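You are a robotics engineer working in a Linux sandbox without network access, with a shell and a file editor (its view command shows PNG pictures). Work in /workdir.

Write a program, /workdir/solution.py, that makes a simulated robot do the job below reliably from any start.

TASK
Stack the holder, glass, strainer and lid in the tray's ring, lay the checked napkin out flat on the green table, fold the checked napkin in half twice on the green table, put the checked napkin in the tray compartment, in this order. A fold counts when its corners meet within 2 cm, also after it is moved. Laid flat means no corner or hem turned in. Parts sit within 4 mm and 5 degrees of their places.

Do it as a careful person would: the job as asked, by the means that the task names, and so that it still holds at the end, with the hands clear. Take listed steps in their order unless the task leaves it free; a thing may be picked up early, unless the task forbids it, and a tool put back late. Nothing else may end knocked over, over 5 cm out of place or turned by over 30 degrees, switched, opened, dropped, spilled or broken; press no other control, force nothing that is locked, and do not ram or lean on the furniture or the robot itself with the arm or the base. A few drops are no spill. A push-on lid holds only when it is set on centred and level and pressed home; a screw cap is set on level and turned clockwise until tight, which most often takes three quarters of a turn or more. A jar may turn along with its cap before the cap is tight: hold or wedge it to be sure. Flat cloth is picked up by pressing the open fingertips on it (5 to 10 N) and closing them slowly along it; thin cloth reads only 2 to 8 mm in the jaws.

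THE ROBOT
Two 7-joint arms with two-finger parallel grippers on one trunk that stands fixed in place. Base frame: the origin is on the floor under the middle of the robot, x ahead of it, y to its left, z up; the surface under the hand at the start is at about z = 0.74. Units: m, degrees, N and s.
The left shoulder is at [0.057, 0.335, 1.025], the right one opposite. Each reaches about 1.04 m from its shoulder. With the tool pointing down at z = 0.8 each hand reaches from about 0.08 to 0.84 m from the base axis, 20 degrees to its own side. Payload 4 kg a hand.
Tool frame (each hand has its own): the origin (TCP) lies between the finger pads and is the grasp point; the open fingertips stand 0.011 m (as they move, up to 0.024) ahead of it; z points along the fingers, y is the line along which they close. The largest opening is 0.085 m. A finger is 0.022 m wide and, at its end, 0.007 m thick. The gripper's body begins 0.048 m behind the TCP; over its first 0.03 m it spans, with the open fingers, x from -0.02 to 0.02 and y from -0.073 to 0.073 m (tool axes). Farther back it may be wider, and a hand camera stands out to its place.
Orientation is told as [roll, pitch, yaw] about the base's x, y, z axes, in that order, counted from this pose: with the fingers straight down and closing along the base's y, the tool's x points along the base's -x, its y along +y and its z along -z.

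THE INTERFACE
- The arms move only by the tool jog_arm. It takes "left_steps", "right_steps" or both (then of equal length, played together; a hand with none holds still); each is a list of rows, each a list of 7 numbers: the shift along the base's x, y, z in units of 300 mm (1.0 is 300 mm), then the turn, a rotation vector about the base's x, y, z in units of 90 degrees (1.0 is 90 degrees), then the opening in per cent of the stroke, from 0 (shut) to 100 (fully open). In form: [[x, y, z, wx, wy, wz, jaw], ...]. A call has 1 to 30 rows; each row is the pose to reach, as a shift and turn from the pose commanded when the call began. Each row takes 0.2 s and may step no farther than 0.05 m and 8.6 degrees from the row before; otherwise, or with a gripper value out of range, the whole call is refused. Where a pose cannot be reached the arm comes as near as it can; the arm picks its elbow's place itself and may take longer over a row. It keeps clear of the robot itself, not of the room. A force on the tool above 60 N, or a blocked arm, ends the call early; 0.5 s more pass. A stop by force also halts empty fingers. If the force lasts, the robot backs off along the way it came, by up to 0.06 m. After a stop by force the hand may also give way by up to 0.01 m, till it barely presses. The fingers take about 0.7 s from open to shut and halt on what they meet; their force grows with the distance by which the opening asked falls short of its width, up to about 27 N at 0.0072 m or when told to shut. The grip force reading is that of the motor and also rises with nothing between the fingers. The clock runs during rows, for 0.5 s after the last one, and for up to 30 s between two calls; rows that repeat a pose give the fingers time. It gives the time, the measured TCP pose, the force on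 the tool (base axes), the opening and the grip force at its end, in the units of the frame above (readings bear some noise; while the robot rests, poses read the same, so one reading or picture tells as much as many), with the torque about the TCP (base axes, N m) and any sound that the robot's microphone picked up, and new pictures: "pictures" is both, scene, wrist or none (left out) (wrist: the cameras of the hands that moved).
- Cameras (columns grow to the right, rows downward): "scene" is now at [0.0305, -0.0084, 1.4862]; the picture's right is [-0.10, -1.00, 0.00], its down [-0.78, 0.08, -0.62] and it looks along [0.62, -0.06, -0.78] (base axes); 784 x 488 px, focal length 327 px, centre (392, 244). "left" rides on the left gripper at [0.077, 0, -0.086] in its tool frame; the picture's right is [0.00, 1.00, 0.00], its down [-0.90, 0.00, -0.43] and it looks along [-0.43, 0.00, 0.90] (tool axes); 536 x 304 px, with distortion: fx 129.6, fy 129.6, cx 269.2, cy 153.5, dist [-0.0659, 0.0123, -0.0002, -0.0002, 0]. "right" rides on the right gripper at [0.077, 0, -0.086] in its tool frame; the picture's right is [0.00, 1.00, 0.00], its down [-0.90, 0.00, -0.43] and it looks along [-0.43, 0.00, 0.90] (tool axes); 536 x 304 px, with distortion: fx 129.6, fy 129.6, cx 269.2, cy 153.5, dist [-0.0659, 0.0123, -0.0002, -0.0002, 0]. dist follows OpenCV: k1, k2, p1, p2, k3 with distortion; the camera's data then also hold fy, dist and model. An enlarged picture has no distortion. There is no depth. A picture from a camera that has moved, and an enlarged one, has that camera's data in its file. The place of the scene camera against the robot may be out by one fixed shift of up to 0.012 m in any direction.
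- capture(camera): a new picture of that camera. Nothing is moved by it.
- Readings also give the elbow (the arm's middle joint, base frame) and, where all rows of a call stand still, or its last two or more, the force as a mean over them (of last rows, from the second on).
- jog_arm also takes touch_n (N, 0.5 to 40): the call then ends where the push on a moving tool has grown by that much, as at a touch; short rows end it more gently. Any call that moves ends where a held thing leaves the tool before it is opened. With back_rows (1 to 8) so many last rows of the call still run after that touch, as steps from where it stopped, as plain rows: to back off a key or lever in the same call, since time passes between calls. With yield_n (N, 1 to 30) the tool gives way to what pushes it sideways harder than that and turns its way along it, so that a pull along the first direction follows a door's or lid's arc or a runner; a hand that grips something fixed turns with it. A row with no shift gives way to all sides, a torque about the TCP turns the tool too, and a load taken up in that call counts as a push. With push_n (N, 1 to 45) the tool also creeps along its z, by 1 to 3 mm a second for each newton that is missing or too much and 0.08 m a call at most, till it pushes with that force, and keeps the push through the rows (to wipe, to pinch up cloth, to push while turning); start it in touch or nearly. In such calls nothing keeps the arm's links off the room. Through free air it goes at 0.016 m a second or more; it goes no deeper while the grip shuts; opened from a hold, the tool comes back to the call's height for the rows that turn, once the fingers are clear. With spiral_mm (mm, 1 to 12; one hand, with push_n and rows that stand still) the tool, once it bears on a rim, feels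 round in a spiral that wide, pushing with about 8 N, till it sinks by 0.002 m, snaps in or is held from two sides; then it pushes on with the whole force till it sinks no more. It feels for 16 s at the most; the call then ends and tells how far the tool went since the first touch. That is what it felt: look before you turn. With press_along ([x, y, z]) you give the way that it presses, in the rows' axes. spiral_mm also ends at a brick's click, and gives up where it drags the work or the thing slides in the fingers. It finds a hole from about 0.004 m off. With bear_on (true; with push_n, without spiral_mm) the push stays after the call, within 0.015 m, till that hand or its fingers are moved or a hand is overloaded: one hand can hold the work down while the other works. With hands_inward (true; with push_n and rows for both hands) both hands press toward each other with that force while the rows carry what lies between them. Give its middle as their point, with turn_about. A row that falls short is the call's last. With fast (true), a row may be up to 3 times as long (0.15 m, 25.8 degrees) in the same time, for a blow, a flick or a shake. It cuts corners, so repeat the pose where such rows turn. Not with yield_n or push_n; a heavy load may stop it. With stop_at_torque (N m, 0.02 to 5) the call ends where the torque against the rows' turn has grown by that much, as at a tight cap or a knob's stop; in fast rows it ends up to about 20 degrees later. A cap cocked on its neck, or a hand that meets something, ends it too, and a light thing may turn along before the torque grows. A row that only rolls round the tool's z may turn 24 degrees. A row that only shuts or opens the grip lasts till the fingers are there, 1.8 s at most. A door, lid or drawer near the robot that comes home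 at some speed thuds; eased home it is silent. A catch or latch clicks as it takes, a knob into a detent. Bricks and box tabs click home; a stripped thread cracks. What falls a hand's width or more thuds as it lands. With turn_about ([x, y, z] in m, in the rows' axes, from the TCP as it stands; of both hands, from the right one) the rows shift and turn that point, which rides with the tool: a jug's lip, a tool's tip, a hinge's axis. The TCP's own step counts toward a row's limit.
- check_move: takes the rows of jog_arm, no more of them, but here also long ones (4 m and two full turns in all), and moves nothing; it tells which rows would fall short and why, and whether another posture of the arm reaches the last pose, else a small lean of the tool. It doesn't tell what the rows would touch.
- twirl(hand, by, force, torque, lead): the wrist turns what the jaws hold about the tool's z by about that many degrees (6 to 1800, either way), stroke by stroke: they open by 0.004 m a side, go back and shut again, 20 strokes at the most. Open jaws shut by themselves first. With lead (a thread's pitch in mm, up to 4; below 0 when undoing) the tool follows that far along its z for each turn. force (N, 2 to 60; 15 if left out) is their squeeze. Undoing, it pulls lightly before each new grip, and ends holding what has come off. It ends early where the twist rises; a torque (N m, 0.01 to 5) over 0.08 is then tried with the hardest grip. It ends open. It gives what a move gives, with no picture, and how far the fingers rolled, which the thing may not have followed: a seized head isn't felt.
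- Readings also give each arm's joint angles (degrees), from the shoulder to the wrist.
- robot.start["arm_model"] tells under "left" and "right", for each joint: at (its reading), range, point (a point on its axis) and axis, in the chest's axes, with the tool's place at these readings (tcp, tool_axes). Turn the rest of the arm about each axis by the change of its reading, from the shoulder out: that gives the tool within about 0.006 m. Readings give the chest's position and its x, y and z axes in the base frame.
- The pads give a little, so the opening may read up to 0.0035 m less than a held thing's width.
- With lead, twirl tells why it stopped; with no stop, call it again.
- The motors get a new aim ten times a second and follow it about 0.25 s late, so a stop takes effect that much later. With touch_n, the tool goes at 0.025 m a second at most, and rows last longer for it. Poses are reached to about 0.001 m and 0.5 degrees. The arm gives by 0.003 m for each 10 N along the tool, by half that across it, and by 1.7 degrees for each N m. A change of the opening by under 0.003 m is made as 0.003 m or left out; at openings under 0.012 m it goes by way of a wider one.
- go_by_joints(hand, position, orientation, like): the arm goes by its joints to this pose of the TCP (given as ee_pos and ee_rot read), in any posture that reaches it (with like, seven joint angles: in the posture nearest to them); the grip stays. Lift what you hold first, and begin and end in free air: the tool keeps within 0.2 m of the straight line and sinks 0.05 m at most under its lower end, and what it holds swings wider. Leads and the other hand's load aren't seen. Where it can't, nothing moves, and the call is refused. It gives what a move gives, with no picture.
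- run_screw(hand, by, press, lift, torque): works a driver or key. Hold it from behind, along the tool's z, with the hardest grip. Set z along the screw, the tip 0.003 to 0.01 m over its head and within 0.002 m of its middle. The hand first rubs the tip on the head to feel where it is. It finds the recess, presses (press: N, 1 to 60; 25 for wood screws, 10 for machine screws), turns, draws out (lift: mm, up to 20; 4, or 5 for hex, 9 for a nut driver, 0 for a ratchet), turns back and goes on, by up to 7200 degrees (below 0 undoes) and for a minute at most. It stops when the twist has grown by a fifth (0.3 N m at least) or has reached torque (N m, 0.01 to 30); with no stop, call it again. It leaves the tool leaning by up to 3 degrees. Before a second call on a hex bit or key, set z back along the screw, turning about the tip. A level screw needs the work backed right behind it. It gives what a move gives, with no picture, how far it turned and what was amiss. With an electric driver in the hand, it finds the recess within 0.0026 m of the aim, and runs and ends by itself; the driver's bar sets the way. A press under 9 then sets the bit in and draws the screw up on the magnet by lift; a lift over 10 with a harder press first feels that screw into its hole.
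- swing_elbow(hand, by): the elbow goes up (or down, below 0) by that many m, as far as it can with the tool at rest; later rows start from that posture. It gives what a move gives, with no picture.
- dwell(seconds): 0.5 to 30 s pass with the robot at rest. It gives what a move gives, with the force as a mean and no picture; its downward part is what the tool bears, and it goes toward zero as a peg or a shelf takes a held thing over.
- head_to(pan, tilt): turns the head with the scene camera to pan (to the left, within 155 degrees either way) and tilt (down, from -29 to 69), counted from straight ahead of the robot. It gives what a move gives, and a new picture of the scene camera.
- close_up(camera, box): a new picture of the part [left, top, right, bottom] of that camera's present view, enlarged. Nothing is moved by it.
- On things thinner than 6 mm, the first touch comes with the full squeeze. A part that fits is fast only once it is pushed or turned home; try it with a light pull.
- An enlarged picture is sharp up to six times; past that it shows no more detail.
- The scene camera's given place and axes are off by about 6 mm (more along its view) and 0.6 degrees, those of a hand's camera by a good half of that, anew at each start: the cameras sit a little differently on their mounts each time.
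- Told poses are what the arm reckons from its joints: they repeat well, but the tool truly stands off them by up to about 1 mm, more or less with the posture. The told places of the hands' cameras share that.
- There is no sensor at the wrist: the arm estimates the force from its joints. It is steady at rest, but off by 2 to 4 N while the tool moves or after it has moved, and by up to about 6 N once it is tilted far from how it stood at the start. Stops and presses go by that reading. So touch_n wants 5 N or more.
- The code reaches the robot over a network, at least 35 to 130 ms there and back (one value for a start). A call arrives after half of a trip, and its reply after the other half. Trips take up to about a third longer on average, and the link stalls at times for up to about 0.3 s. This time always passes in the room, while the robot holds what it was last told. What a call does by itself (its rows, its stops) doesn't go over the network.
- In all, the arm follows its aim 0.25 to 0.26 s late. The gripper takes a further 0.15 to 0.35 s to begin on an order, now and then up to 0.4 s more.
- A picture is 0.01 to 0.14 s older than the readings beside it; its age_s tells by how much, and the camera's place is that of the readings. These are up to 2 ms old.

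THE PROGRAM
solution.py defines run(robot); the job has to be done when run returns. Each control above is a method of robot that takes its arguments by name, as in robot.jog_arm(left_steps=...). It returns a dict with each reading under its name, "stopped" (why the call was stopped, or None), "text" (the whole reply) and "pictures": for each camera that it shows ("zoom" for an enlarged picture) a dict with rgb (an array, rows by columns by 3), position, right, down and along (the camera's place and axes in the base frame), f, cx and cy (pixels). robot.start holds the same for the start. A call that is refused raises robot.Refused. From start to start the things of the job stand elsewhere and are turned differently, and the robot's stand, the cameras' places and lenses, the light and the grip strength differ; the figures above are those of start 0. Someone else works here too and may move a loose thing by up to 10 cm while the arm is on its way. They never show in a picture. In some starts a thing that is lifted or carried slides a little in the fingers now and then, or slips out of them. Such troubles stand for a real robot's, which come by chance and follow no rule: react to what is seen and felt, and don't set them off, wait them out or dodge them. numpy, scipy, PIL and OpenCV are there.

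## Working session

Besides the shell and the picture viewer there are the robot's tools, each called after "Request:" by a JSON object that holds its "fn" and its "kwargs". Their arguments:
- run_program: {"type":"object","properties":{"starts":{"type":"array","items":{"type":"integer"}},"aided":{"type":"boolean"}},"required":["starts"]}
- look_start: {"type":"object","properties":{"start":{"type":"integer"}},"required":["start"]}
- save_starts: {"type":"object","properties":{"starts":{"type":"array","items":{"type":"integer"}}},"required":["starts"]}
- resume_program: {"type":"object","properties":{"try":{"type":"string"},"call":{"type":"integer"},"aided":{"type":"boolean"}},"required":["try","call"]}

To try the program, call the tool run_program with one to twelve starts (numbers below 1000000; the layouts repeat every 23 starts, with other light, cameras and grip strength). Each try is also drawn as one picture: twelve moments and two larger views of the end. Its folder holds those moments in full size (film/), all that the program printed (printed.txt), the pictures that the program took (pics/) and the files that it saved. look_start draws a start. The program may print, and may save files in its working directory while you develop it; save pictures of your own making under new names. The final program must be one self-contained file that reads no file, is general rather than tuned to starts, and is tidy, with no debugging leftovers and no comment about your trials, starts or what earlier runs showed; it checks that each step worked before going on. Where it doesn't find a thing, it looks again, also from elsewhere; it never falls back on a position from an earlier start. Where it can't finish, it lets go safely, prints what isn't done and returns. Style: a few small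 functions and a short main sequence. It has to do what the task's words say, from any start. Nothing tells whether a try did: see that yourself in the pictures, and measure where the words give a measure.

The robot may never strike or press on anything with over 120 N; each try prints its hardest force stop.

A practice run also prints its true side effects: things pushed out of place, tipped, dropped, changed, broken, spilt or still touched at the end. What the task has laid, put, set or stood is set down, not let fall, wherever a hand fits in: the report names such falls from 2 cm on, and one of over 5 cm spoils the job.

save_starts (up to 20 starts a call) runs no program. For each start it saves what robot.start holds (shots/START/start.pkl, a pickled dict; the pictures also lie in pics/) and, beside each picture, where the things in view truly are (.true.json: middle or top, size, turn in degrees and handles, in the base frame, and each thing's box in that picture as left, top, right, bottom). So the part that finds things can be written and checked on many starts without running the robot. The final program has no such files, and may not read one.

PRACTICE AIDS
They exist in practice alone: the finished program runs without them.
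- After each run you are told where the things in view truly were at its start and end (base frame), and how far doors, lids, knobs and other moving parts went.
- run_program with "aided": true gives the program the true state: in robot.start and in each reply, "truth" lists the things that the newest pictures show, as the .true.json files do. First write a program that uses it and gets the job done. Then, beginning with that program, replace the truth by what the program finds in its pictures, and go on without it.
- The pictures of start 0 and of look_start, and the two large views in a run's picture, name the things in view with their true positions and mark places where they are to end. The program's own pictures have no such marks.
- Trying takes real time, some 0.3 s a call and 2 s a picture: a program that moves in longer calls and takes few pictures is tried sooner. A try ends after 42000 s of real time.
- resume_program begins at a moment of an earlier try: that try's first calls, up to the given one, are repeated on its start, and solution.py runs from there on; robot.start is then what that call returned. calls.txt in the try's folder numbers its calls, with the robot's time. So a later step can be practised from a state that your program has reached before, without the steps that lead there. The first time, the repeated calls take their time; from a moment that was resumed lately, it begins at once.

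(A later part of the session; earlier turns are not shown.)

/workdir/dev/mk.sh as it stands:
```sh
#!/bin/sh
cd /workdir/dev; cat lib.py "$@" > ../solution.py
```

```bash
cd /workdir/src; cat ALL; wc -l *.py; cat mk.sh
```

```text
core.py see.py parts.py stack.py napkin.py fold.py main.py
   216 core.py
   130 dbg.py
    16 dd.py
   278 fold.py
    15 lg.py
    36 main.py
    43 mock.py
    13 n7.py
    12 n8.py
   130 napkin.py
   198 parts.py
   278 see.py
    11 sheet.py
   305 stack.py
    17 t0.py
    15 t1.py
    10 t10.py
    10 t2.py
    33 t3.py
    19 t4.py
    20 t5.py
    12 t6.py
     7 t7.py
    33 t8.py
    13 t9.py
    37 x1.py
     9 x2.py
     8 x3.py
     7 x4.py
    12 x5.py
    20 x6.py
    12 x7.py
    15 x8.py
     2 x9.py
     3 xc.py
   153 xv.py
  2148 total
#!/bin/sh
cd /workdir/src; cat "$@" > ../solution.py; python3 -c "import ast;ast.parse(open('/workdir/solution.py').read())"
```

```bash
cd /workdir/src; cat core.py
```

```text
from contextlib import suppress

import cv2
import numpy as np
from scipy.ndimage import gaussian_filter1d
from scipy.optimize import least_squares
from scipy.spatial.transform import Rotation

HANDS = ("left", "right")
UP = np.array([0.0, 0.0, 1.0])
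TABLE = 0.74
STROKE = 0.085
SHOULDER = {"left": np.array([0.057, 0.335, 1.025]), "right": np.array([0.057, -0.335, 1.025])}
FINGERS_DOWN = np.diag([-1.0, 1.0, -1.0])


class Trouble(Exception):
    """A step did not work out."""


class Slipped(Trouble):
    """What a hand held has left it."""


# ---------------------------------------------------------------- geometry

def norm(v):
    return np.linalg.norm(v, axis=-1)


def unit(v):
    v = np.asarray(v, float)
    return v / (norm(v)[..., None] + 1e-12)


def level(v):
    return np.asarray(v, float) * [1, 1, 0]


def heading(v):
    return np.degrees(np.arctan2(v[1], v[0]))


def towards(degrees):
    return np.array([np.cos(np.radians(degrees)), np.sin(np.radians(degrees)), 0.0])


def leftward(way):
    return np.cross(UP, way)


def turn(axis, degrees):
    return Rotation.from_rotvec(unit(axis) * np.radians(degrees)).as_matrix()


def angle(a, b):
    return np.degrees(np.arccos(np.clip(unit(a) @ unit(b), -1, 1)))


def tool(yaw, pitch=0.0):
    """Tool axes: fingers down, turned by yaw, leaning to the camera's side by pitch."""
    return turn(UP, yaw) @ FINGERS_DOWN @ turn([0, 1, 0], pitch)


def bearing(hand, point):
    return heading(point - SHOULDER[hand])


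def wrap(degrees):
    return (degrees + 180) % 360 - 180


def align(a, b):
    """The smallest turn that takes direction a to direction b."""
    return turn(np.cross(a, b), angle(a, b))


def yaw_of(axes):
    return heading(-(align(axes[:, 2], -UP) @ axes)[:, 0])


def twist(hand, position, axes):
    """About how far the last joint stands from the middle of its range."""
    return wrap(bearing(hand, position) - 180 - yaw_of(axes))


def stretch(hand, position, axes):
    """Distance from shoulder to wrist."""
    return norm(position - 0.3095 * axes[:, 2] - SHOULDER[hand])


def reachable(hand, position, axes):
    return 0.255 < stretch(hand, position, axes) < 0.712 and abs(twist(hand, position, axes)) < 150


def fingertips(width):
    """How far the fingertips stand ahead of the TCP at this opening."""
    return 0.0245 - 0.0135 * (width / STROKE) ** 2.2


TIP = fingertips(0)


def within_reach(hand, tip, axes, hinge=None):
    """These axes, leaning from or to the shoulder as far as it takes to get the shut fingertips to tip."""
    hinge = -leftward(level(tip - SHOULDER[hand])) if hinge is None else hinge
    for lean in sorted(range(-20, 56), key=abs):
        leaning = turn(hinge, lean) @ axes
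        if 0.275 < stretch(hand, tip - TIP * leaning[:, 2], leaning) < 0.703:
            return leaning
    return axes


def aloft(hand, point, axes, height):
    """The pose that has the fingertips at this height over point."""
    tip = level(point) + UP * height
    axes = within_reach(hand, tip, axes)
    return tip - TIP * axes[:, 2], axes


# ---------------------------------------------------------------- arms

class Arms:
    """Moves the hands along straight lines and keeps the newest readings."""

    def __init__(self, robot):
        self.robot = robot
        self.state = robot.start
        self.jaw = {h: min(100.0, 100 * self.width(h) / STROKE) for h in HANDS}

    def pose(self, hand):
        axes = Rotation.from_euler("xyz", self.state[hand + "_ee_rot"], degrees=True).as_matrix()
        return np.array(self.state[hand + "_ee_pos"], float), axes @ FINGERS_DOWN

    def width(self, hand):
        return self.state[hand + "_gripper_width"]

    def wait(self, seconds):
        self.state = self.robot.dwell(seconds=seconds)

    def rows(self, paths, step, swing):
        """Cuts paths of (position, axes, jaw) into rows; None keeps a value."""
        now = {h: (*self.pose(h), self.jaw[h]) for h in paths}
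        rows = {h: [] for h in paths}
        for points in zip(*paths.values()):
            goal = {h: [old if new is None else new for old, new in zip(now[h], (*p, None, None, None))]
                    for h, p in zip(paths, points)}
            spin = {h: Rotation.from_matrix(goal[h][1] @ now[h][1].T).as_rotvec() for h in paths}
            need = max(max(norm(goal[h][0] - now[h][0]) / step, np.degrees(norm(spin[h])) / swing) for h in paths)
            count = max(1, int(np.ceil(need - 1e-6)))
            for h in paths:
                (p, axes, jaw), (p1, _, jaw1) = now[h], goal[h]
                rows[h] += [(p + t * (p1 - p), Rotation.from_rotvec(t * spin[h]).as_matrix() @ axes, jaw + t * (jaw1 - jaw))
                            for t in np.arange(1, count + 1) / count]
            now = goal
        return rows

    def go(self, paths, step=0.045, swing=8.0, **options):
        """Plays the paths of one or both hands together; tells why it stopped early, if it did."""
        rows = self.rows(paths, step, swing)
        while any(rows.values()):
            steps = {}
            for h in rows:
                p0, axes0 = self.pose(h)
                steps[h] = np.array([[*(p - p0) / 0.3, *Rotation.from_matrix(axes @ axes0.T).as_rotvec() / (np.pi / 2),
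                                      np.clip(jaw, 0, 100)] for p, axes, jaw in rows[h][:30]])
            count = min(int(np.cumprod(norm(s[:, 3:6]) < 1.75).sum()) for s in steps.values())
            self.state = self.robot.jog_arm(**{h + "_steps": s[:count].tolist() for h, s in steps.items()}, **options)
            for h in rows:
                self.jaw[h] = rows[h][count - 1][2]
                rows[h] = rows[h][count:]
            if "left the tool" in (self.state["stopped"] or ""):
                raise Slipped("what the hand held has slipped out")
            if self.state["stopped"] or "out of reach" in self.state["text"]:
                return self.state["stopped"] or "out of reach"
        return None

    def move(self, hand, position=None, axes=None, jaw=None, **options):
        return self.go({hand: [(position, axes, jaw)]}, **options)

    def arrived(self, hand, position, axes):
        p, now = self.pose(hand)
        return norm(p - position) < 0.005 and Rotation.from_matrix(axes @ now.T).magnitude() < 0.05

    def route(self, hand, position, axes, jaw):
        """A straight path that turns the hand the way round that its last joint allows."""
        p0, axes0 = self.pose(hand)
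        joint = self.state[hand + "_joint angles"][6] * (1 if hand == "left" else -1)
        twist0 = joint + wrap(twist(hand, p0, axes0) - joint)
        spin = wrap(bearing(hand, position) - bearing(hand, p0)) - twist(hand, position, axes) + twist0
        lean0, lean1 = (Rotation.from_matrix(align(-UP, a[:, 2])).as_rotvec() for a in (axes0, axes))
        count = int(max(norm(position - p0) / 0.044, (abs(spin) + np.degrees(norm(lean1 - lean0))) / 7.9)) + 1
        return [(p0 + t * (position - p0),
                 Rotation.from_rotvec(lean0 + t * (lean1 - lean0)).as_matrix() @ tool(yaw_of(axes0) + t * spin), jaw)
                for t in np.arange(1, count + 1) / count]

    def travel(self, goals, jaw=None):
        """Takes hands through free air to their (position, axes)."""
        paths = {h: self.route(h, *goal, jaw) for h, goal in goals.items()}
        count = max(map(len, paths.values()))
        self.go({h: path + path[-1:] * (count - len(path)) for h, path in paths.items()})
        for hand, (position, axes) in goals.items():
            if not self.arrived(hand, position, axes):
                self.go({hand: self.route(hand, position, axes, jaw)})
            if not self.arrived(hand, position, axes):
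                self.change_posture(hand, position, axes)

    def change_posture(self, hand, position, axes):
        side = 1 if hand == "left" else -1
        like = [-side * bearing(hand, position), 35, 0, 80, 0, 65, side * twist(hand, position, axes)]
        orientation = Rotation.from_matrix(axes @ FINGERS_DOWN).as_euler("xyz", degrees=True)
        try:
            self.state = self.robot.go_by_joints(hand=hand, position=position.tolist(),
                                                 orientation=orientation.tolist(), like=[float(q) for q in like])
        except self.robot.Refused:
            raise Trouble(f"the {hand} hand cannot get where it is needed") from None
```

```bash
cd /workdir/src; cat see.py
```

```text
# ---------------------------------------------------------------- cameras

CAMERAS = ("scene", *HANDS)


class View:
    """A picture with its camera. Colours are scaled so that the table reads (1, 1, 1)."""

    def __init__(self, picture, green, fix=np.zeros(6)):
        image = (picture["rgb"].astype(np.float32) + 3) / np.float32(green)
        # Where red is overexposed, it is at least as strong as on white cloth.
        image[..., 0] = np.maximum(image[..., 0], 1.27 * image[..., 1] * (picture["rgb"][..., 0] > 250))
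        image = cv2.GaussianBlur(image, (0, 0), 0.7)
        table = image[(np.abs(redness(image)) < 0.07) & (np.abs(blueness(image)) < 0.07)]
        self.image = image / (np.median(table[:, 1]) if len(table) > 500 else np.float32(1))
        self.told = np.array(picture["position"]), np.array([picture[k] for k in ("right", "down", "along")]).T
        self.f, self.middle = picture["f"], np.array([picture["cx"], picture["cy"]])
        self.correct(fix)

    def correct(self, fix):
        """Applies the error of the camera's mount: a shift and a turn in its own axes."""
        position, axes = self.told
        self.fix = fix
        self.position = position + axes @ fix[:3]
        self.axes = axes @ Rotation.from_rotvec(fix[3:]).as_matrix()

    def scale(self, point):
        """Pixels to a metre at this point."""
        return self.f / norm(point - self.position)

    def project(self, points):
        q = (points - self.position) @ self.axes
        return self.middle + self.f * q[..., :2] / np.maximum(q[..., 2:], 1e-3)

    def onto(self, pixels, z):
        q = (pixels - self.middle) / self.f
        rays = q @ self.axes[:, :2].T + self.axes[:, 2]
        return self.position + rays * (z - self.position[2]) / rays[..., 2:]

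    def sample(self, pixels, image=None):
        """Colours at these pixels; NaN outside the picture."""
        image = self.image if image is None else image
        flat = np.float32(pixels).reshape(-1, 2)
        grid = np.resize(flat, (len(flat) // 1024 + 1, 1024, 2))
        values = cv2.remap(image, grid, None, cv2.INTER_LINEAR, borderValue=(np.nan,) * 4)
        return values.reshape(-1, *image.shape[2:])[:len(flat)].reshape(pixels.shape[:-1] + image.shape[2:])

    def across(self, points, tangents):
        """Pixels of points on a line, and the line's normals in the picture."""
        pixels = self.project(points)
        along = unit(self.project(points + 1e-4 * tangents) - pixels)
        return pixels, np.stack([-along[..., 1], along[..., 0]], -1)


class Eyes:
    """Takes enlarged pictures with the scene camera and the hands' cameras."""

    def __init__(self, robot, arms):
        self.robot, self.arms = robot, arms
        self.raw = dict(robot.start["pictures"])
        self.poses = {h: arms.pose(h) for h in HANDS}
        self.green = dict.fromkeys(CAMERAS)
        self.fix = dict.fromkeys(CAMERAS, np.zeros(6))

    def picture(self, camera, point=None, half=None):
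        """The whole view, or the part that shows half (m) to every side of point."""
        raw = self.raw[camera]
        size = np.array(raw["rgb"].shape[1::-1])
        middle, span = size / 2, size / 2
        if point is not None:
            if camera in HANDS:
                (p0, axes0), (p, axes) = self.poses[camera], self.arms.pose(camera)
                point = p0 + axes0 @ axes.T @ (point - p)
            view = View(raw, (1, 1, 1), self.fix[camera])
            span = span * min(1, half * view.f / max(0.05, (point - view.position) @ view.axes[:, 2]) / span[1])
            middle = np.clip(view.project(point), span, size - span)
        box = [int(round(v)) for v in (*(middle - span), *(middle + span))]
        return self.robot.close_up(camera=camera, box=box)["pictures"]["zoom"]

    def look(self, camera, point=None, half=None):
        picture = self.picture(camera, point, half)
        if self.green[camera] is None:
            self.green[camera] = table_green(picture if point is None else self.picture(camera))
        return View(picture, self.green[camera], self.fix[camera])

    def both(self, point, half=0.075):
        return [self.look("scene", point, half + 0.025), self.look("left", point, half)]

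    def calibrate(self, hand):
        """Measures how a hand's camera sits on its mount; tells whether that worked."""
        position, axes = self.arms.pose(hand)
        fix = fit_fingers(View(self.picture(hand, position, 0.036), (128, 128, 128)), position, axes)
        if fix is not None:
            self.fix[hand] = fix
        return fix is not None

    def shift_scene(self, shift):
        """Corrects the scene camera's place by a shift in the base frame."""
        self.fix["scene"] = self.fix["scene"] + np.append(shift @ View(self.raw["scene"], (1, 1, 1)).axes, np.zeros(3))

    def turn_head(self, pan, tilt):
        self.arms.state = self.robot.head_to(pan=pan, tilt=tilt)
        self.raw["scene"] = self.arms.state["pictures"]["scene"]


def redness(colour):
    return np.log(colour[..., 0] / colour[..., 1])


def blueness(colour):
    return np.log(colour[..., 2] / colour[..., 1])


def table_green(picture):
    """The commonest colour at table height in front of the robot. A hand's own fingers are left out."""
    view = View(picture, (1, 1, 1))
    upper = picture["rgb"][:int(0.55 * len(picture["rgb"]))] + np.float32(3)
    colours = view.sample(view.project(plan_grid(0.005)), upper).reshape(-1, 3)
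    colours = colours[(colours[:, 1] > 45) & (redness(colours) < 0.05) & (blueness(colours) < -0.05)]
    if len(colours) < 300:
        raise Trouble("the green table is not in view")
    return np.median(colours, 0)


def plan_grid(cell, z=TABLE, low=(0.25, -0.8), high=(1.05, 0.8)):
    x, y = np.meshgrid(np.arange(low[0], high[0], cell), np.arange(low[1], high[1], cell), indexing="ij")
    return np.stack([x, y, np.full_like(x, z)], -1)


def peak(profiles, offsets):
    """Where each profile is highest, between its samples, and how high."""
    profiles = np.nan_to_num(profiles)
    best = profiles[:, 1:-1].argmax(1) + 1
    a, b, c = (profiles[np.arange(len(best)), best + k] for k in (-1, 0, 1))
    shift = np.clip(0.5 * (a - c) / np.minimum(a - 2 * b + c, -1e-9), -1, 1)
    return offsets[best] + shift * (offsets[1] - offsets[0]), b


PAD_EDGES = np.array([[(9.5, 47, 10.2), (9.5, 43.5, 10.2)], [(5, 42.6, 11.5), (-5, 42.6, 11.5)],
                      [(-11, 42.6, 2), (-11, 42.6, -20)], [(11, 44.1, -20), (11, 44.1, 2)]]) / 1000


def fit_fingers(view, position, axes):
    """The error of a hand camera's mount, by the edges of the wide open fingers; None if they are not clear."""
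    lines = position + np.concatenate([PAD_EDGES, PAD_EDGES[:, ::-1] * [1, -1, 1]]) @ axes.T
    points = np.linspace(lines[:, 0], lines[:, 1], 8, axis=1).reshape(-1, 3)
    normals = view.across(points, np.repeat(unit(lines[:, 1] - lines[:, 0]), 8, 0))[1]
    shifts = np.mgrid[-9:9:0.5, -9:9:0.5, -18:18].reshape(3, -1).T / 1000
    pixels, light = view.project(points - (shifts @ view.axes.T)[:, None]), np.log(view.image).mean(2)
    contrast = np.nan_to_num(view.sample(pixels + 2.5 * normals, light) - view.sample(pixels - 2.5 * normals, light))
    fix = np.append(shifts[np.clip(contrast, -0.5, 0.5).mean(1).argmax()], np.zeros(3))

    def misfit(fix):
        view.correct(fix)
        errors = ((view.project(points) - found) * normals).sum(1) * (strength > 0.01)
        return np.append(errors, fix / [0.002, 0.002, 0.004, 0.005, 0.005, 0.005])

    offsets = np.arange(-3.5, 3.6, 0.5)
    for _ in range(3):
        view.correct(fix)
        pixels = view.project(points)
        colours = view.sample(pixels[:, None] + normals[:, None] * offsets[:, None])
        offset, strength = peak(norm(np.gradient(colours, axis=1)), offsets)
        found = pixels + normals * offset[:, None]
        fix = least_squares(misfit, fix, loss="soft_l1", x_scale=0.003).x
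    return fix if np.mean((np.abs(misfit(fix)[:-6]) < 0.6) & (strength > 0.01)) > 0.6 else None


# ---------------------------------------------------------------- the tray

TRAY_SIZE = np.array([0.336, 0.236, 0.02])


def spot_tray(view):
    """Rough (x, y, yaw) of a wooden rectangle with green all round it."""
    cell = 0.005
    grid = plan_grid(cell, TABLE + 0.01)
    red = np.nan_to_num(redness(view.sample(view.project(grid))), nan=0.3)
    wood, green = np.float32(np.abs(red - 0.52) < 0.15), np.float32(np.abs(red) < 0.15)
    offsets = plan_grid(cell, 0, (-0.25, -0.25), (0.251, 0.251))
    best = 0, None
    for yaw in range(-90, 90, 3):
        out = (np.abs(offsets @ turn(UP, yaw)) - TRAY_SIZE / 2)[..., :2].max(-1)
        inside, around = np.float32((out < -0.005) & (out > -0.05)), np.float32((out > 0.008) & (out < 0.025))
        score = cv2.filter2D(wood, -1, inside / inside.sum()) * cv2.filter2D(green, -1, around / around.sum())
        if score.max() > best[0]:
            best = score.max(), np.array([*grid.reshape(-1, 3)[score.argmax(), :2], yaw])
    return best[1] if best[0] > 0.45 else None


def tray_outline(tray, view):
    """Points on the tray's outline as seen from this camera, in the tray's frame, with their outward directions."""
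    eye = (view.position - [tray[0], tray[1], TABLE]) @ turn(UP, tray[2])
    points, outward = [], []
    for out in np.array([[1.0, 0, 0], [0, 1, 0], [-1, 0, 0], [0, -1, 0]]):
        side = np.cross(UP, out)
        reach, half = abs(out @ TRAY_SIZE) / 2, abs(side @ TRAY_SIZE) / 2 - 0.015
        height = 0 if eye @ out > reach else TRAY_SIZE[2]
        points += [out * reach + side * t + UP * height for t in np.linspace(-half, half, 40)]
        outward += [out] * 40
    return np.array(points), np.array(outward)


def on_tray(tray, points):
    return points @ turn(UP, tray[2]).T + [tray[0], tray[1], TABLE]


def tray_edges(tray, view, reach):
    """Finds the step from wood to green within reach of the expected outline."""
    points, outward = tray_outline(tray, view)
    pixels, normals = view.across(on_tray(tray, points), leftward(outward) @ turn(UP, tray[2]).T)
    span = max(4.0, reach * view.scale(on_tray(tray, np.zeros(3))))
    offsets = np.arange(-span, span, 0.5)
    colour = view.sample(pixels[:, None] + normals[:, None] * offsets[:, None])
    beyond = view.sample(pixels[:, None] + normals[:, None] * (offsets[:, None] + 4))
    fall = -np.gradient(colour[..., 0] - colour[..., 1], axis=1) * (np.abs(redness(beyond)) < 0.17)
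    offset, strength = peak(fall, offsets)
    good = strength > 0.02
    return points[good], (pixels + normals * offset[:, None])[good], normals[good]


def fit_tray(view, known=None):
    """The tray's (x, y, yaw) and the error of the camera's mount; None if the tray is not clear.

    With a known tray the mount is fitted to the tray's outline, otherwise the tray itself.
    """
    guess = spot_tray(view)
    if guess is None:
        return None
    start = np.append(guess if known is None else known, view.fix)
    slack = np.array([0.05, 0.05, 10, 0, 0, 0, 0, 0, 0] if known is None else [0, 0, 0, 0.008, 0.008, 0.016, 0.008, 0.008, 0.008])
    guess[2] = start[2] + wrap(2 * (guess[2] - start[2])) / 2

    def misfit(change):
        x = start + slack * change
        view.correct(x[3:])
        return np.append(((view.project(on_tray(x, points)) - pixels) * normals).sum(1), change)

    change = np.zeros(9)
    for reach in (0.018, 0.006, 0.003, 0.003):
        points, pixels, normals = tray_edges(guess, view, reach)
        if len(points) < 50:
            return None
        change = least_squares(misfit, change, loss="soft_l1").x
        errors, guess = np.abs(misfit(change)), start + slack * change
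    return (guess[:3], guess[3:]) if np.median(errors) < 1.0 and np.abs(change).max() < 4 else None


def measure_tray(arms, eyes):
    """Calibrates the hands' cameras, measures the tray with one of them and calibrates the scene camera by it."""
    rough = spot_tray(eyes.look("scene"))
    if rough is None:
        return None
    middle = on_tray(rough, np.zeros(3))
    scene = eyes.look("scene", middle, 0.22)
    yaw = -90 if arms.state["left_joint angles"][6] < 0 else -270
    arms.travel({"left": aloft("left", middle + 0.03 * towards(yaw), tool(yaw), 0.93),
                 "right": aloft("right", middle + [0, -0.5, 0], tool(-270), 0.9)}, jaw=100)
    close = all(eyes.calibrate(hand) for hand in HANDS) and fit_tray(eyes.look("left", middle, 0.2))
    both = close and fit_tray(scene, close[0])
    if not both:
        return None
    tray, eyes.fix["scene"] = both
    return tray


def survey(arms, eyes):
    """Gives the tray's (x, y, yaw), looking again with the hands aside and the head turned if need be."""
    for pan in (0, 25, -25, 0):
        tray = measure_tray(arms, eyes)
        if tray is not None:
            return tray
        arms.travel({"left": (np.array([0.42, 0.55, 1.0]), tool(-90 if pan else -270)),
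                     "right": (np.array([0.42, -0.55, 1.0]), tool(-255))})
        eyes.turn_head(pan, 50)
    raise Trouble("the tray is not to be seen")
```

```bash
cd /workdir/src; cat parts.py
```

```text
# ---------------------------------------------------------------- seeing the round parts

BOARD = TABLE + 0.012
FLOOR = TABLE + 0.006
RIM, BELT, WALL, TINT = range(4)


class Shape:
    """A round part. Circles are (radius, height over its foot) in mm.

    Rims show all round from above, belts on the camera's side and inner circles on the far side.
    The wall runs straight between two circles.
    Along the circle cue it shows its colour: a range of (redness, blueness, brightness).
    """

    def __init__(self, name, hull, rims, cue, colour, belts=(), inner=(), wall=None, **facts):
        self.name, self.hull, self.cue, self.colour = name, np.array(hull) / 1000, cue[1] / 1000, np.float32(colour)
        self.radius, self.height = self.hull.max(0)
        self.__dict__.update(facts)
        marks = [(r, h, a, RIM) for r, h in rims for a in range(0, 360, 10)]
        marks += [(r, h, a, RIM) for r, h in inner for a in range(100, 261, 10)]
        marks += [(r, h, a, BELT) for r, h in belts for a in range(-70, 71, 10)]
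        marks += [(r, h, a, WALL) for r, h in (np.linspace(*wall, 7) if wall else ()) for a in (-88, 88)]
        marks += [(*cue, a, TINT) for a in range(0, 360, 20)]
        r, h, a, self.kind = np.array(marks, float).T
        cos, sin, wall = np.cos(np.radians(a)), np.sin(np.radians(a)), self.kind == WALL
        self.marks = np.float32([r * cos / 1000, r * sin / 1000, h / 1000, np.ones_like(r)]).T
        self.tangents = np.float32([-sin * ~wall, cos * ~wall, wall, 0 * r]).T

    def lowest(self, axes):
        """Height of the lowest point over the middle of the foot, for these axes."""
        slant = np.sqrt(np.maximum(0, 1 - axes[..., 2:] ** 2))
        return (self.hull[:, 1] * axes[..., 2:] - self.hull[:, 0] * slant).min(-1)

    def tint(self, view):
        """How well each pixel has this part's colour, from 0 to 1."""
        values = np.dstack([redness(view.image), blueness(view.image), np.log(view.image[..., 1])])
        return np.clip(np.minimum(values - self.colour[:, 0], self.colour[:, 1] - values).min(2) / 0.06 + 0.5, 0, 1)


RING = Shape("ring", [(38, 0), (38, 6)], [(33.5, 6), (38, 6)], (36, 6), [(0.35, 0.8), (-0.6, -0.1), (-9, 9)])
HOLDER = Shape("holder", [(33, 0), (32, 48.5)], [(32.2, 47.8), (29.4, 47)], (14, 42), [(0.17, 0.45), (-0.17, 0.1), (-0.9, 0.15)],
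               belts=[(33, 0.7), (33.3, 4.3), (32, 10.6)], inner=[(29.2, 13.5), (26.7, 13.5)], wall=[(31.5, 13), (31.5, 44)],
               width=0.065, grip=0.035, depth=0.013, seat=0.0)
GLASS = Shape("glass", [(25, 0), (30.8, 85)], [(30.8, 84), (30.5, 78), (29.8, 64.2), (29.5, 58.7)], (29.6, 61.5),
              [(0.7, 9), (-0.25, 0.3), (-9, 9)], wall=[(26, 10), (30, 76)],
              width=0.062, grip=0.080, depth=0.014, seat=0.0125)
STRAINER = Shape("strainer", [(19, 0), (32.5, 52), (29.3, 62)], [(29, 61.7), (25.8, 61.8)], (10, 30), [(0.05, 0.34), (-1.0, -0.3), (-9, 9)],
                 belts=[(32.2, 51.4), (29, 52.8), (19.7, 0.5)], inner=[(23.9, 52), (25.8, 53.2), (20.7, 23.5)],
                 width=0.065, grip=0.051, depth=0.009, seat=0.047)
LID = Shape("lid", [(23, 0), (29.3, 9), (7.8, 28)], [(29.3, 9), (7.8, 26.7)], (20, 12), [(-9, 0.15), (0.38, 9), (-9, 9)],
            belts=[(7.3, 14)], width=0.016, grip=0.024, depth=0.006, seat=0.1025)
PARTS = (HOLDER, GLASS, STRAINER, LID)
HANDLE = np.array([(34, 46), (42, 53), (49, 55), (56, 46), (55, 38), (46, 20), (34, 19)]) / 1000


class Sighting:
    """A part where it was seen."""

    def __init__(self, shape, foot, axis, score=1.0, handle=None):
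        self.shape, self.foot, self.axis, self.score, self.handle = shape, foot, axis, score, handle
        self.top = foot + axis * shape.height
        self.middle = foot + axis * shape.height / 2

    def handle_gap(self, points):
        if self.handle is None:
            return 1.0
        return norm(points[:, None] - handle_points(self.foot, self.axis, self.handle)[::2]).min() - 0.003

    def gap(self, points):
        """Distance from the nearest of these points to the part."""
        along = (points - self.middle) @ self.axis
        aside = norm(points - self.middle - along[:, None] * self.axis) - self.shape.radius
        return min(np.maximum(np.abs(along) - self.shape.height / 2, aside).min(), self.handle_gap(points))


def edge_field(view, near):
    """Which way the edges run at each pixel, as a doubled angle."""
    scale = view.scale(near)
    image = cv2.GaussianBlur(np.log(view.image), (0, 0), max(0.3, 0.0003 * scale))
    gx, gy = (cv2.Sobel(image, -1, *d) * np.float32(scale / 8000) for d in ((1, 0), (0, 1)))
    xx, yy, xy = (gx * gx).sum(2), (gy * gy).sum(2), (gx * gy).sum(2)
    return np.dstack([yy - xx, -2 * xy]) / ((xx + yy + 0.004) ** 0.8)[..., None]


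def along_edges(found, tx, ty):
    return (found[..., 0] * (tx * tx - ty * ty) + found[..., 1] * 2 * tx * ty) / (tx * tx + ty * ty + 1e-9)


def agreement(shape, view, field, feet, axes):
    """How well the shape's edges and colour match the picture, for many poses at once."""
    foot, axis = np.float32((feet - view.position) @ view.axes), np.float32(axes @ view.axes)
    aside = (foot * axis).sum(1, keepdims=True) * axis - foot
    frame = np.stack([unit(aside), np.cross(axis, unit(aside)), axis, foot], 1).astype(np.float32)
    p, t = shape.marks @ frame, shape.tangents @ frame
    flat = p[..., :2] / p[..., 2:]
    found = np.nan_to_num(view.sample(view.middle + view.f * flat, field))
    match = along_edges(found, t[..., 0] - flat[..., 0] * t[..., 2], t[..., 1] - flat[..., 1] * t[..., 2])
    hidden = (norm(aside) < shape.radius + 0.015)[:, None] & (shape.kind != RIM)
    edges = np.where(hidden, 0.4 * match[:, shape.kind == RIM].mean(1, keepdims=True), match)
    return 0.8 * edges[:, shape.kind != TINT].mean(1) + 0.2 * found[:, shape.kind == TINT, 2].mean(1)


def refine(shape, views, feet, axes, cost, shift=np.eye(3), swivel=np.eye(3)):
    """Searches on from the given poses for the best match less cost. Rows of shift and swivel scale its steps."""
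    random = np.random.default_rng(0)
    middle, near = shape.height * 0.75, feet.mean(0)
    sharp = [np.dstack([edge_field(view, near), shape.tint(view)]) for view in views]
    for blur, keep, rounds in ((0.002, 400, 3), (0.001, 100, 5), (0.0005, 20, 6)):
        fields = [cv2.GaussianBlur(field, (0, 0), blur * view.scale(near)) for view, field in zip(views, sharp)]
        for k in range(rounds):
            score = np.concatenate([np.mean([agreement(shape, view, field, feet[i:i + 2000], axes[i:i + 2000])
                                             for view, field in zip(views, fields)], 0) for i in range(0, len(feet), 2000)])
            best = np.argsort(cost(feet, axes) - score)[:keep]
            part = Sighting(shape, feet[best[0]], axes[best[0]], score[best[0]])
            parents = np.resize(best, 2000)
            stride = blur * 0.7 ** k * (np.arange(2000) >= len(best))[:, None]
            centres = feet[parents] + middle * axes[parents] + stride * random.normal(size=(2000, len(shift))) @ shift
            spin = stride / shape.radius * random.normal(size=(2000, len(swivel))) @ swivel
            axes = unit(axes[parents] + np.cross(spin, axes[parents]))
            feet = centres - middle * axes
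    if shape is HOLDER:
        part.handle = handle_way(views, part.foot, part.axis)
    return part


def handle_points(foot, axis, way):
    line = np.vstack([np.linspace(a, b, 4, endpoint=False) for a, b in zip(HANDLE, HANDLE[1:])])
    return foot + line @ np.array([way, axis])


def handle_way(views, foot, axis):
    """The direction in which the holder's handle stands off."""
    ways = np.array([align(UP, axis) @ towards(a) for a in range(0, 360, 3)])
    points = np.array([handle_points(foot, axis, way) for way in ways])
    score = 0
    for view in views:
        pixels, normals = view.across(points, unit(np.gradient(points, axis=1)))
        field = cv2.GaussianBlur(edge_field(view, foot), (0, 0), 0.002 * view.scale(foot))
        score = score + along_edges(np.nan_to_num(view.sample(pixels, field)), normals[..., 1], -normals[..., 0]).mean(1)
    return ways[score.argmax()]


def scattered(part, shift, swivel, count=6000):
    """Poses about that of part. Rows of shift (m) and swivel (rad) give the scatter."""
    random = np.random.default_rng(1)
    axes = unit(part.axis + np.cross(random.normal(size=(count, len(swivel))) @ swivel, part.axis))
    return part.foot + part.shape.height * 0.75 * (part.axis - axes) + random.normal(size=(count, 3)) @ shift, axes


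def measure(part, views, shift, swivel):
    """Where a part is that is expected at a pose, give or take the rows of shift (m) and swivel (rad)."""
    def cost(feet, axes):
        moved = feet - part.foot + part.shape.height * 0.75 * (axes - part.axis)
        return 0.005 * (norm(moved @ np.linalg.pinv(shift)) ** 2 + norm(np.cross(part.axis, axes) @ np.linalg.pinv(swivel)) ** 2)

    steps = [rows / np.maximum(norm(rows)[:, None], full) for rows, full in ((shift, 0.002), (swivel, 0.05))]
    return refine(part.shape, views, *scattered(part, shift, swivel), cost, *steps)


def colour_spots(shape, view, region, count):
    """The pixels about which most of the part's colour shows, among those over the region (a grid of points)."""
    pixels = view.project(region + UP * shape.cue)
    amount = cv2.GaussianBlur(shape.tint(view), (0, 0), 0.8 * shape.radius * view.scale(region.mean((0, 1))))
    amount = np.nan_to_num(view.sample(pixels, amount))
    peaks = (amount >= cv2.dilate(amount, np.ones((7, 7)))) & (amount > 0.01)
    return pixels[peaks][np.argsort(-amount[peaks])[:count]]


def resting_poses(shape, view, pixel, reach=0.018):
    """Poses in which the part stands, leans or lies with its colour near this pixel."""
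    axes = np.array([turn(towards(way), tilt) @ UP for tilt in (0, 8, 16, 24, 32, 87)
                     for way in np.linspace(0, 360, max(1, int(48 * np.sin(np.radians(tilt)))), endpoint=False)])
    heights, axes = np.append(TABLE - shape.lowest(axes), [FLOOR, BOARD]), np.vstack([axes, UP, UP])
    feet = view.onto(pixel, (heights + shape.cue * axes[:, 2])[:, None]) - shape.cue * axes
    shifts = plan_grid(0.003, 0, (-reach, -reach), (reach, reach)).reshape(-1, 3)
    shifts = shifts[norm(shifts) <= reach]
    return (feet[:, None] + shifts).reshape(-1, 3), np.repeat(axes, len(shifts), 0)


def spot(shape, views, around, half, last=None, others=()):
    """The best match for a part at rest within half (m) of around, or where it was last; clear of the others."""
    region = plan_grid(0.005, TABLE, around[:2] - half, around[:2] + half)
    poses = [resting_poses(shape, view, pixel) for view in views for pixel in colour_spots(shape, view, region, 2 if last else 3)]
    poses += [scattered(last, 0.004 * np.eye(3), 0.15 * np.eye(3))] if last else []
    if not poses:
        return Sighting(shape, around, UP, 0.0)
    others = [other for other in others if not last or norm(level(other.middle - last.middle)) > 0.04]
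    highest = max(BOARD, last.foot[2] + shape.lowest(last.axis)) if last else BOARD

    def cost(feet, axes):
        low, middles = feet[:, 2] + shape.lowest(axes), feet + axes * shape.height / 2
        crowded = sum(norm(level(middles - other.middle)) < 0.04 for other in others)
        return 10 * np.maximum(0, np.maximum(TABLE - low, low - highest) - 0.001) + 0.3 * np.minimum(norm(level(axes)), 0.07) + crowded

    return refine(shape, views, *map(np.vstack, zip(*poses)), cost)
```

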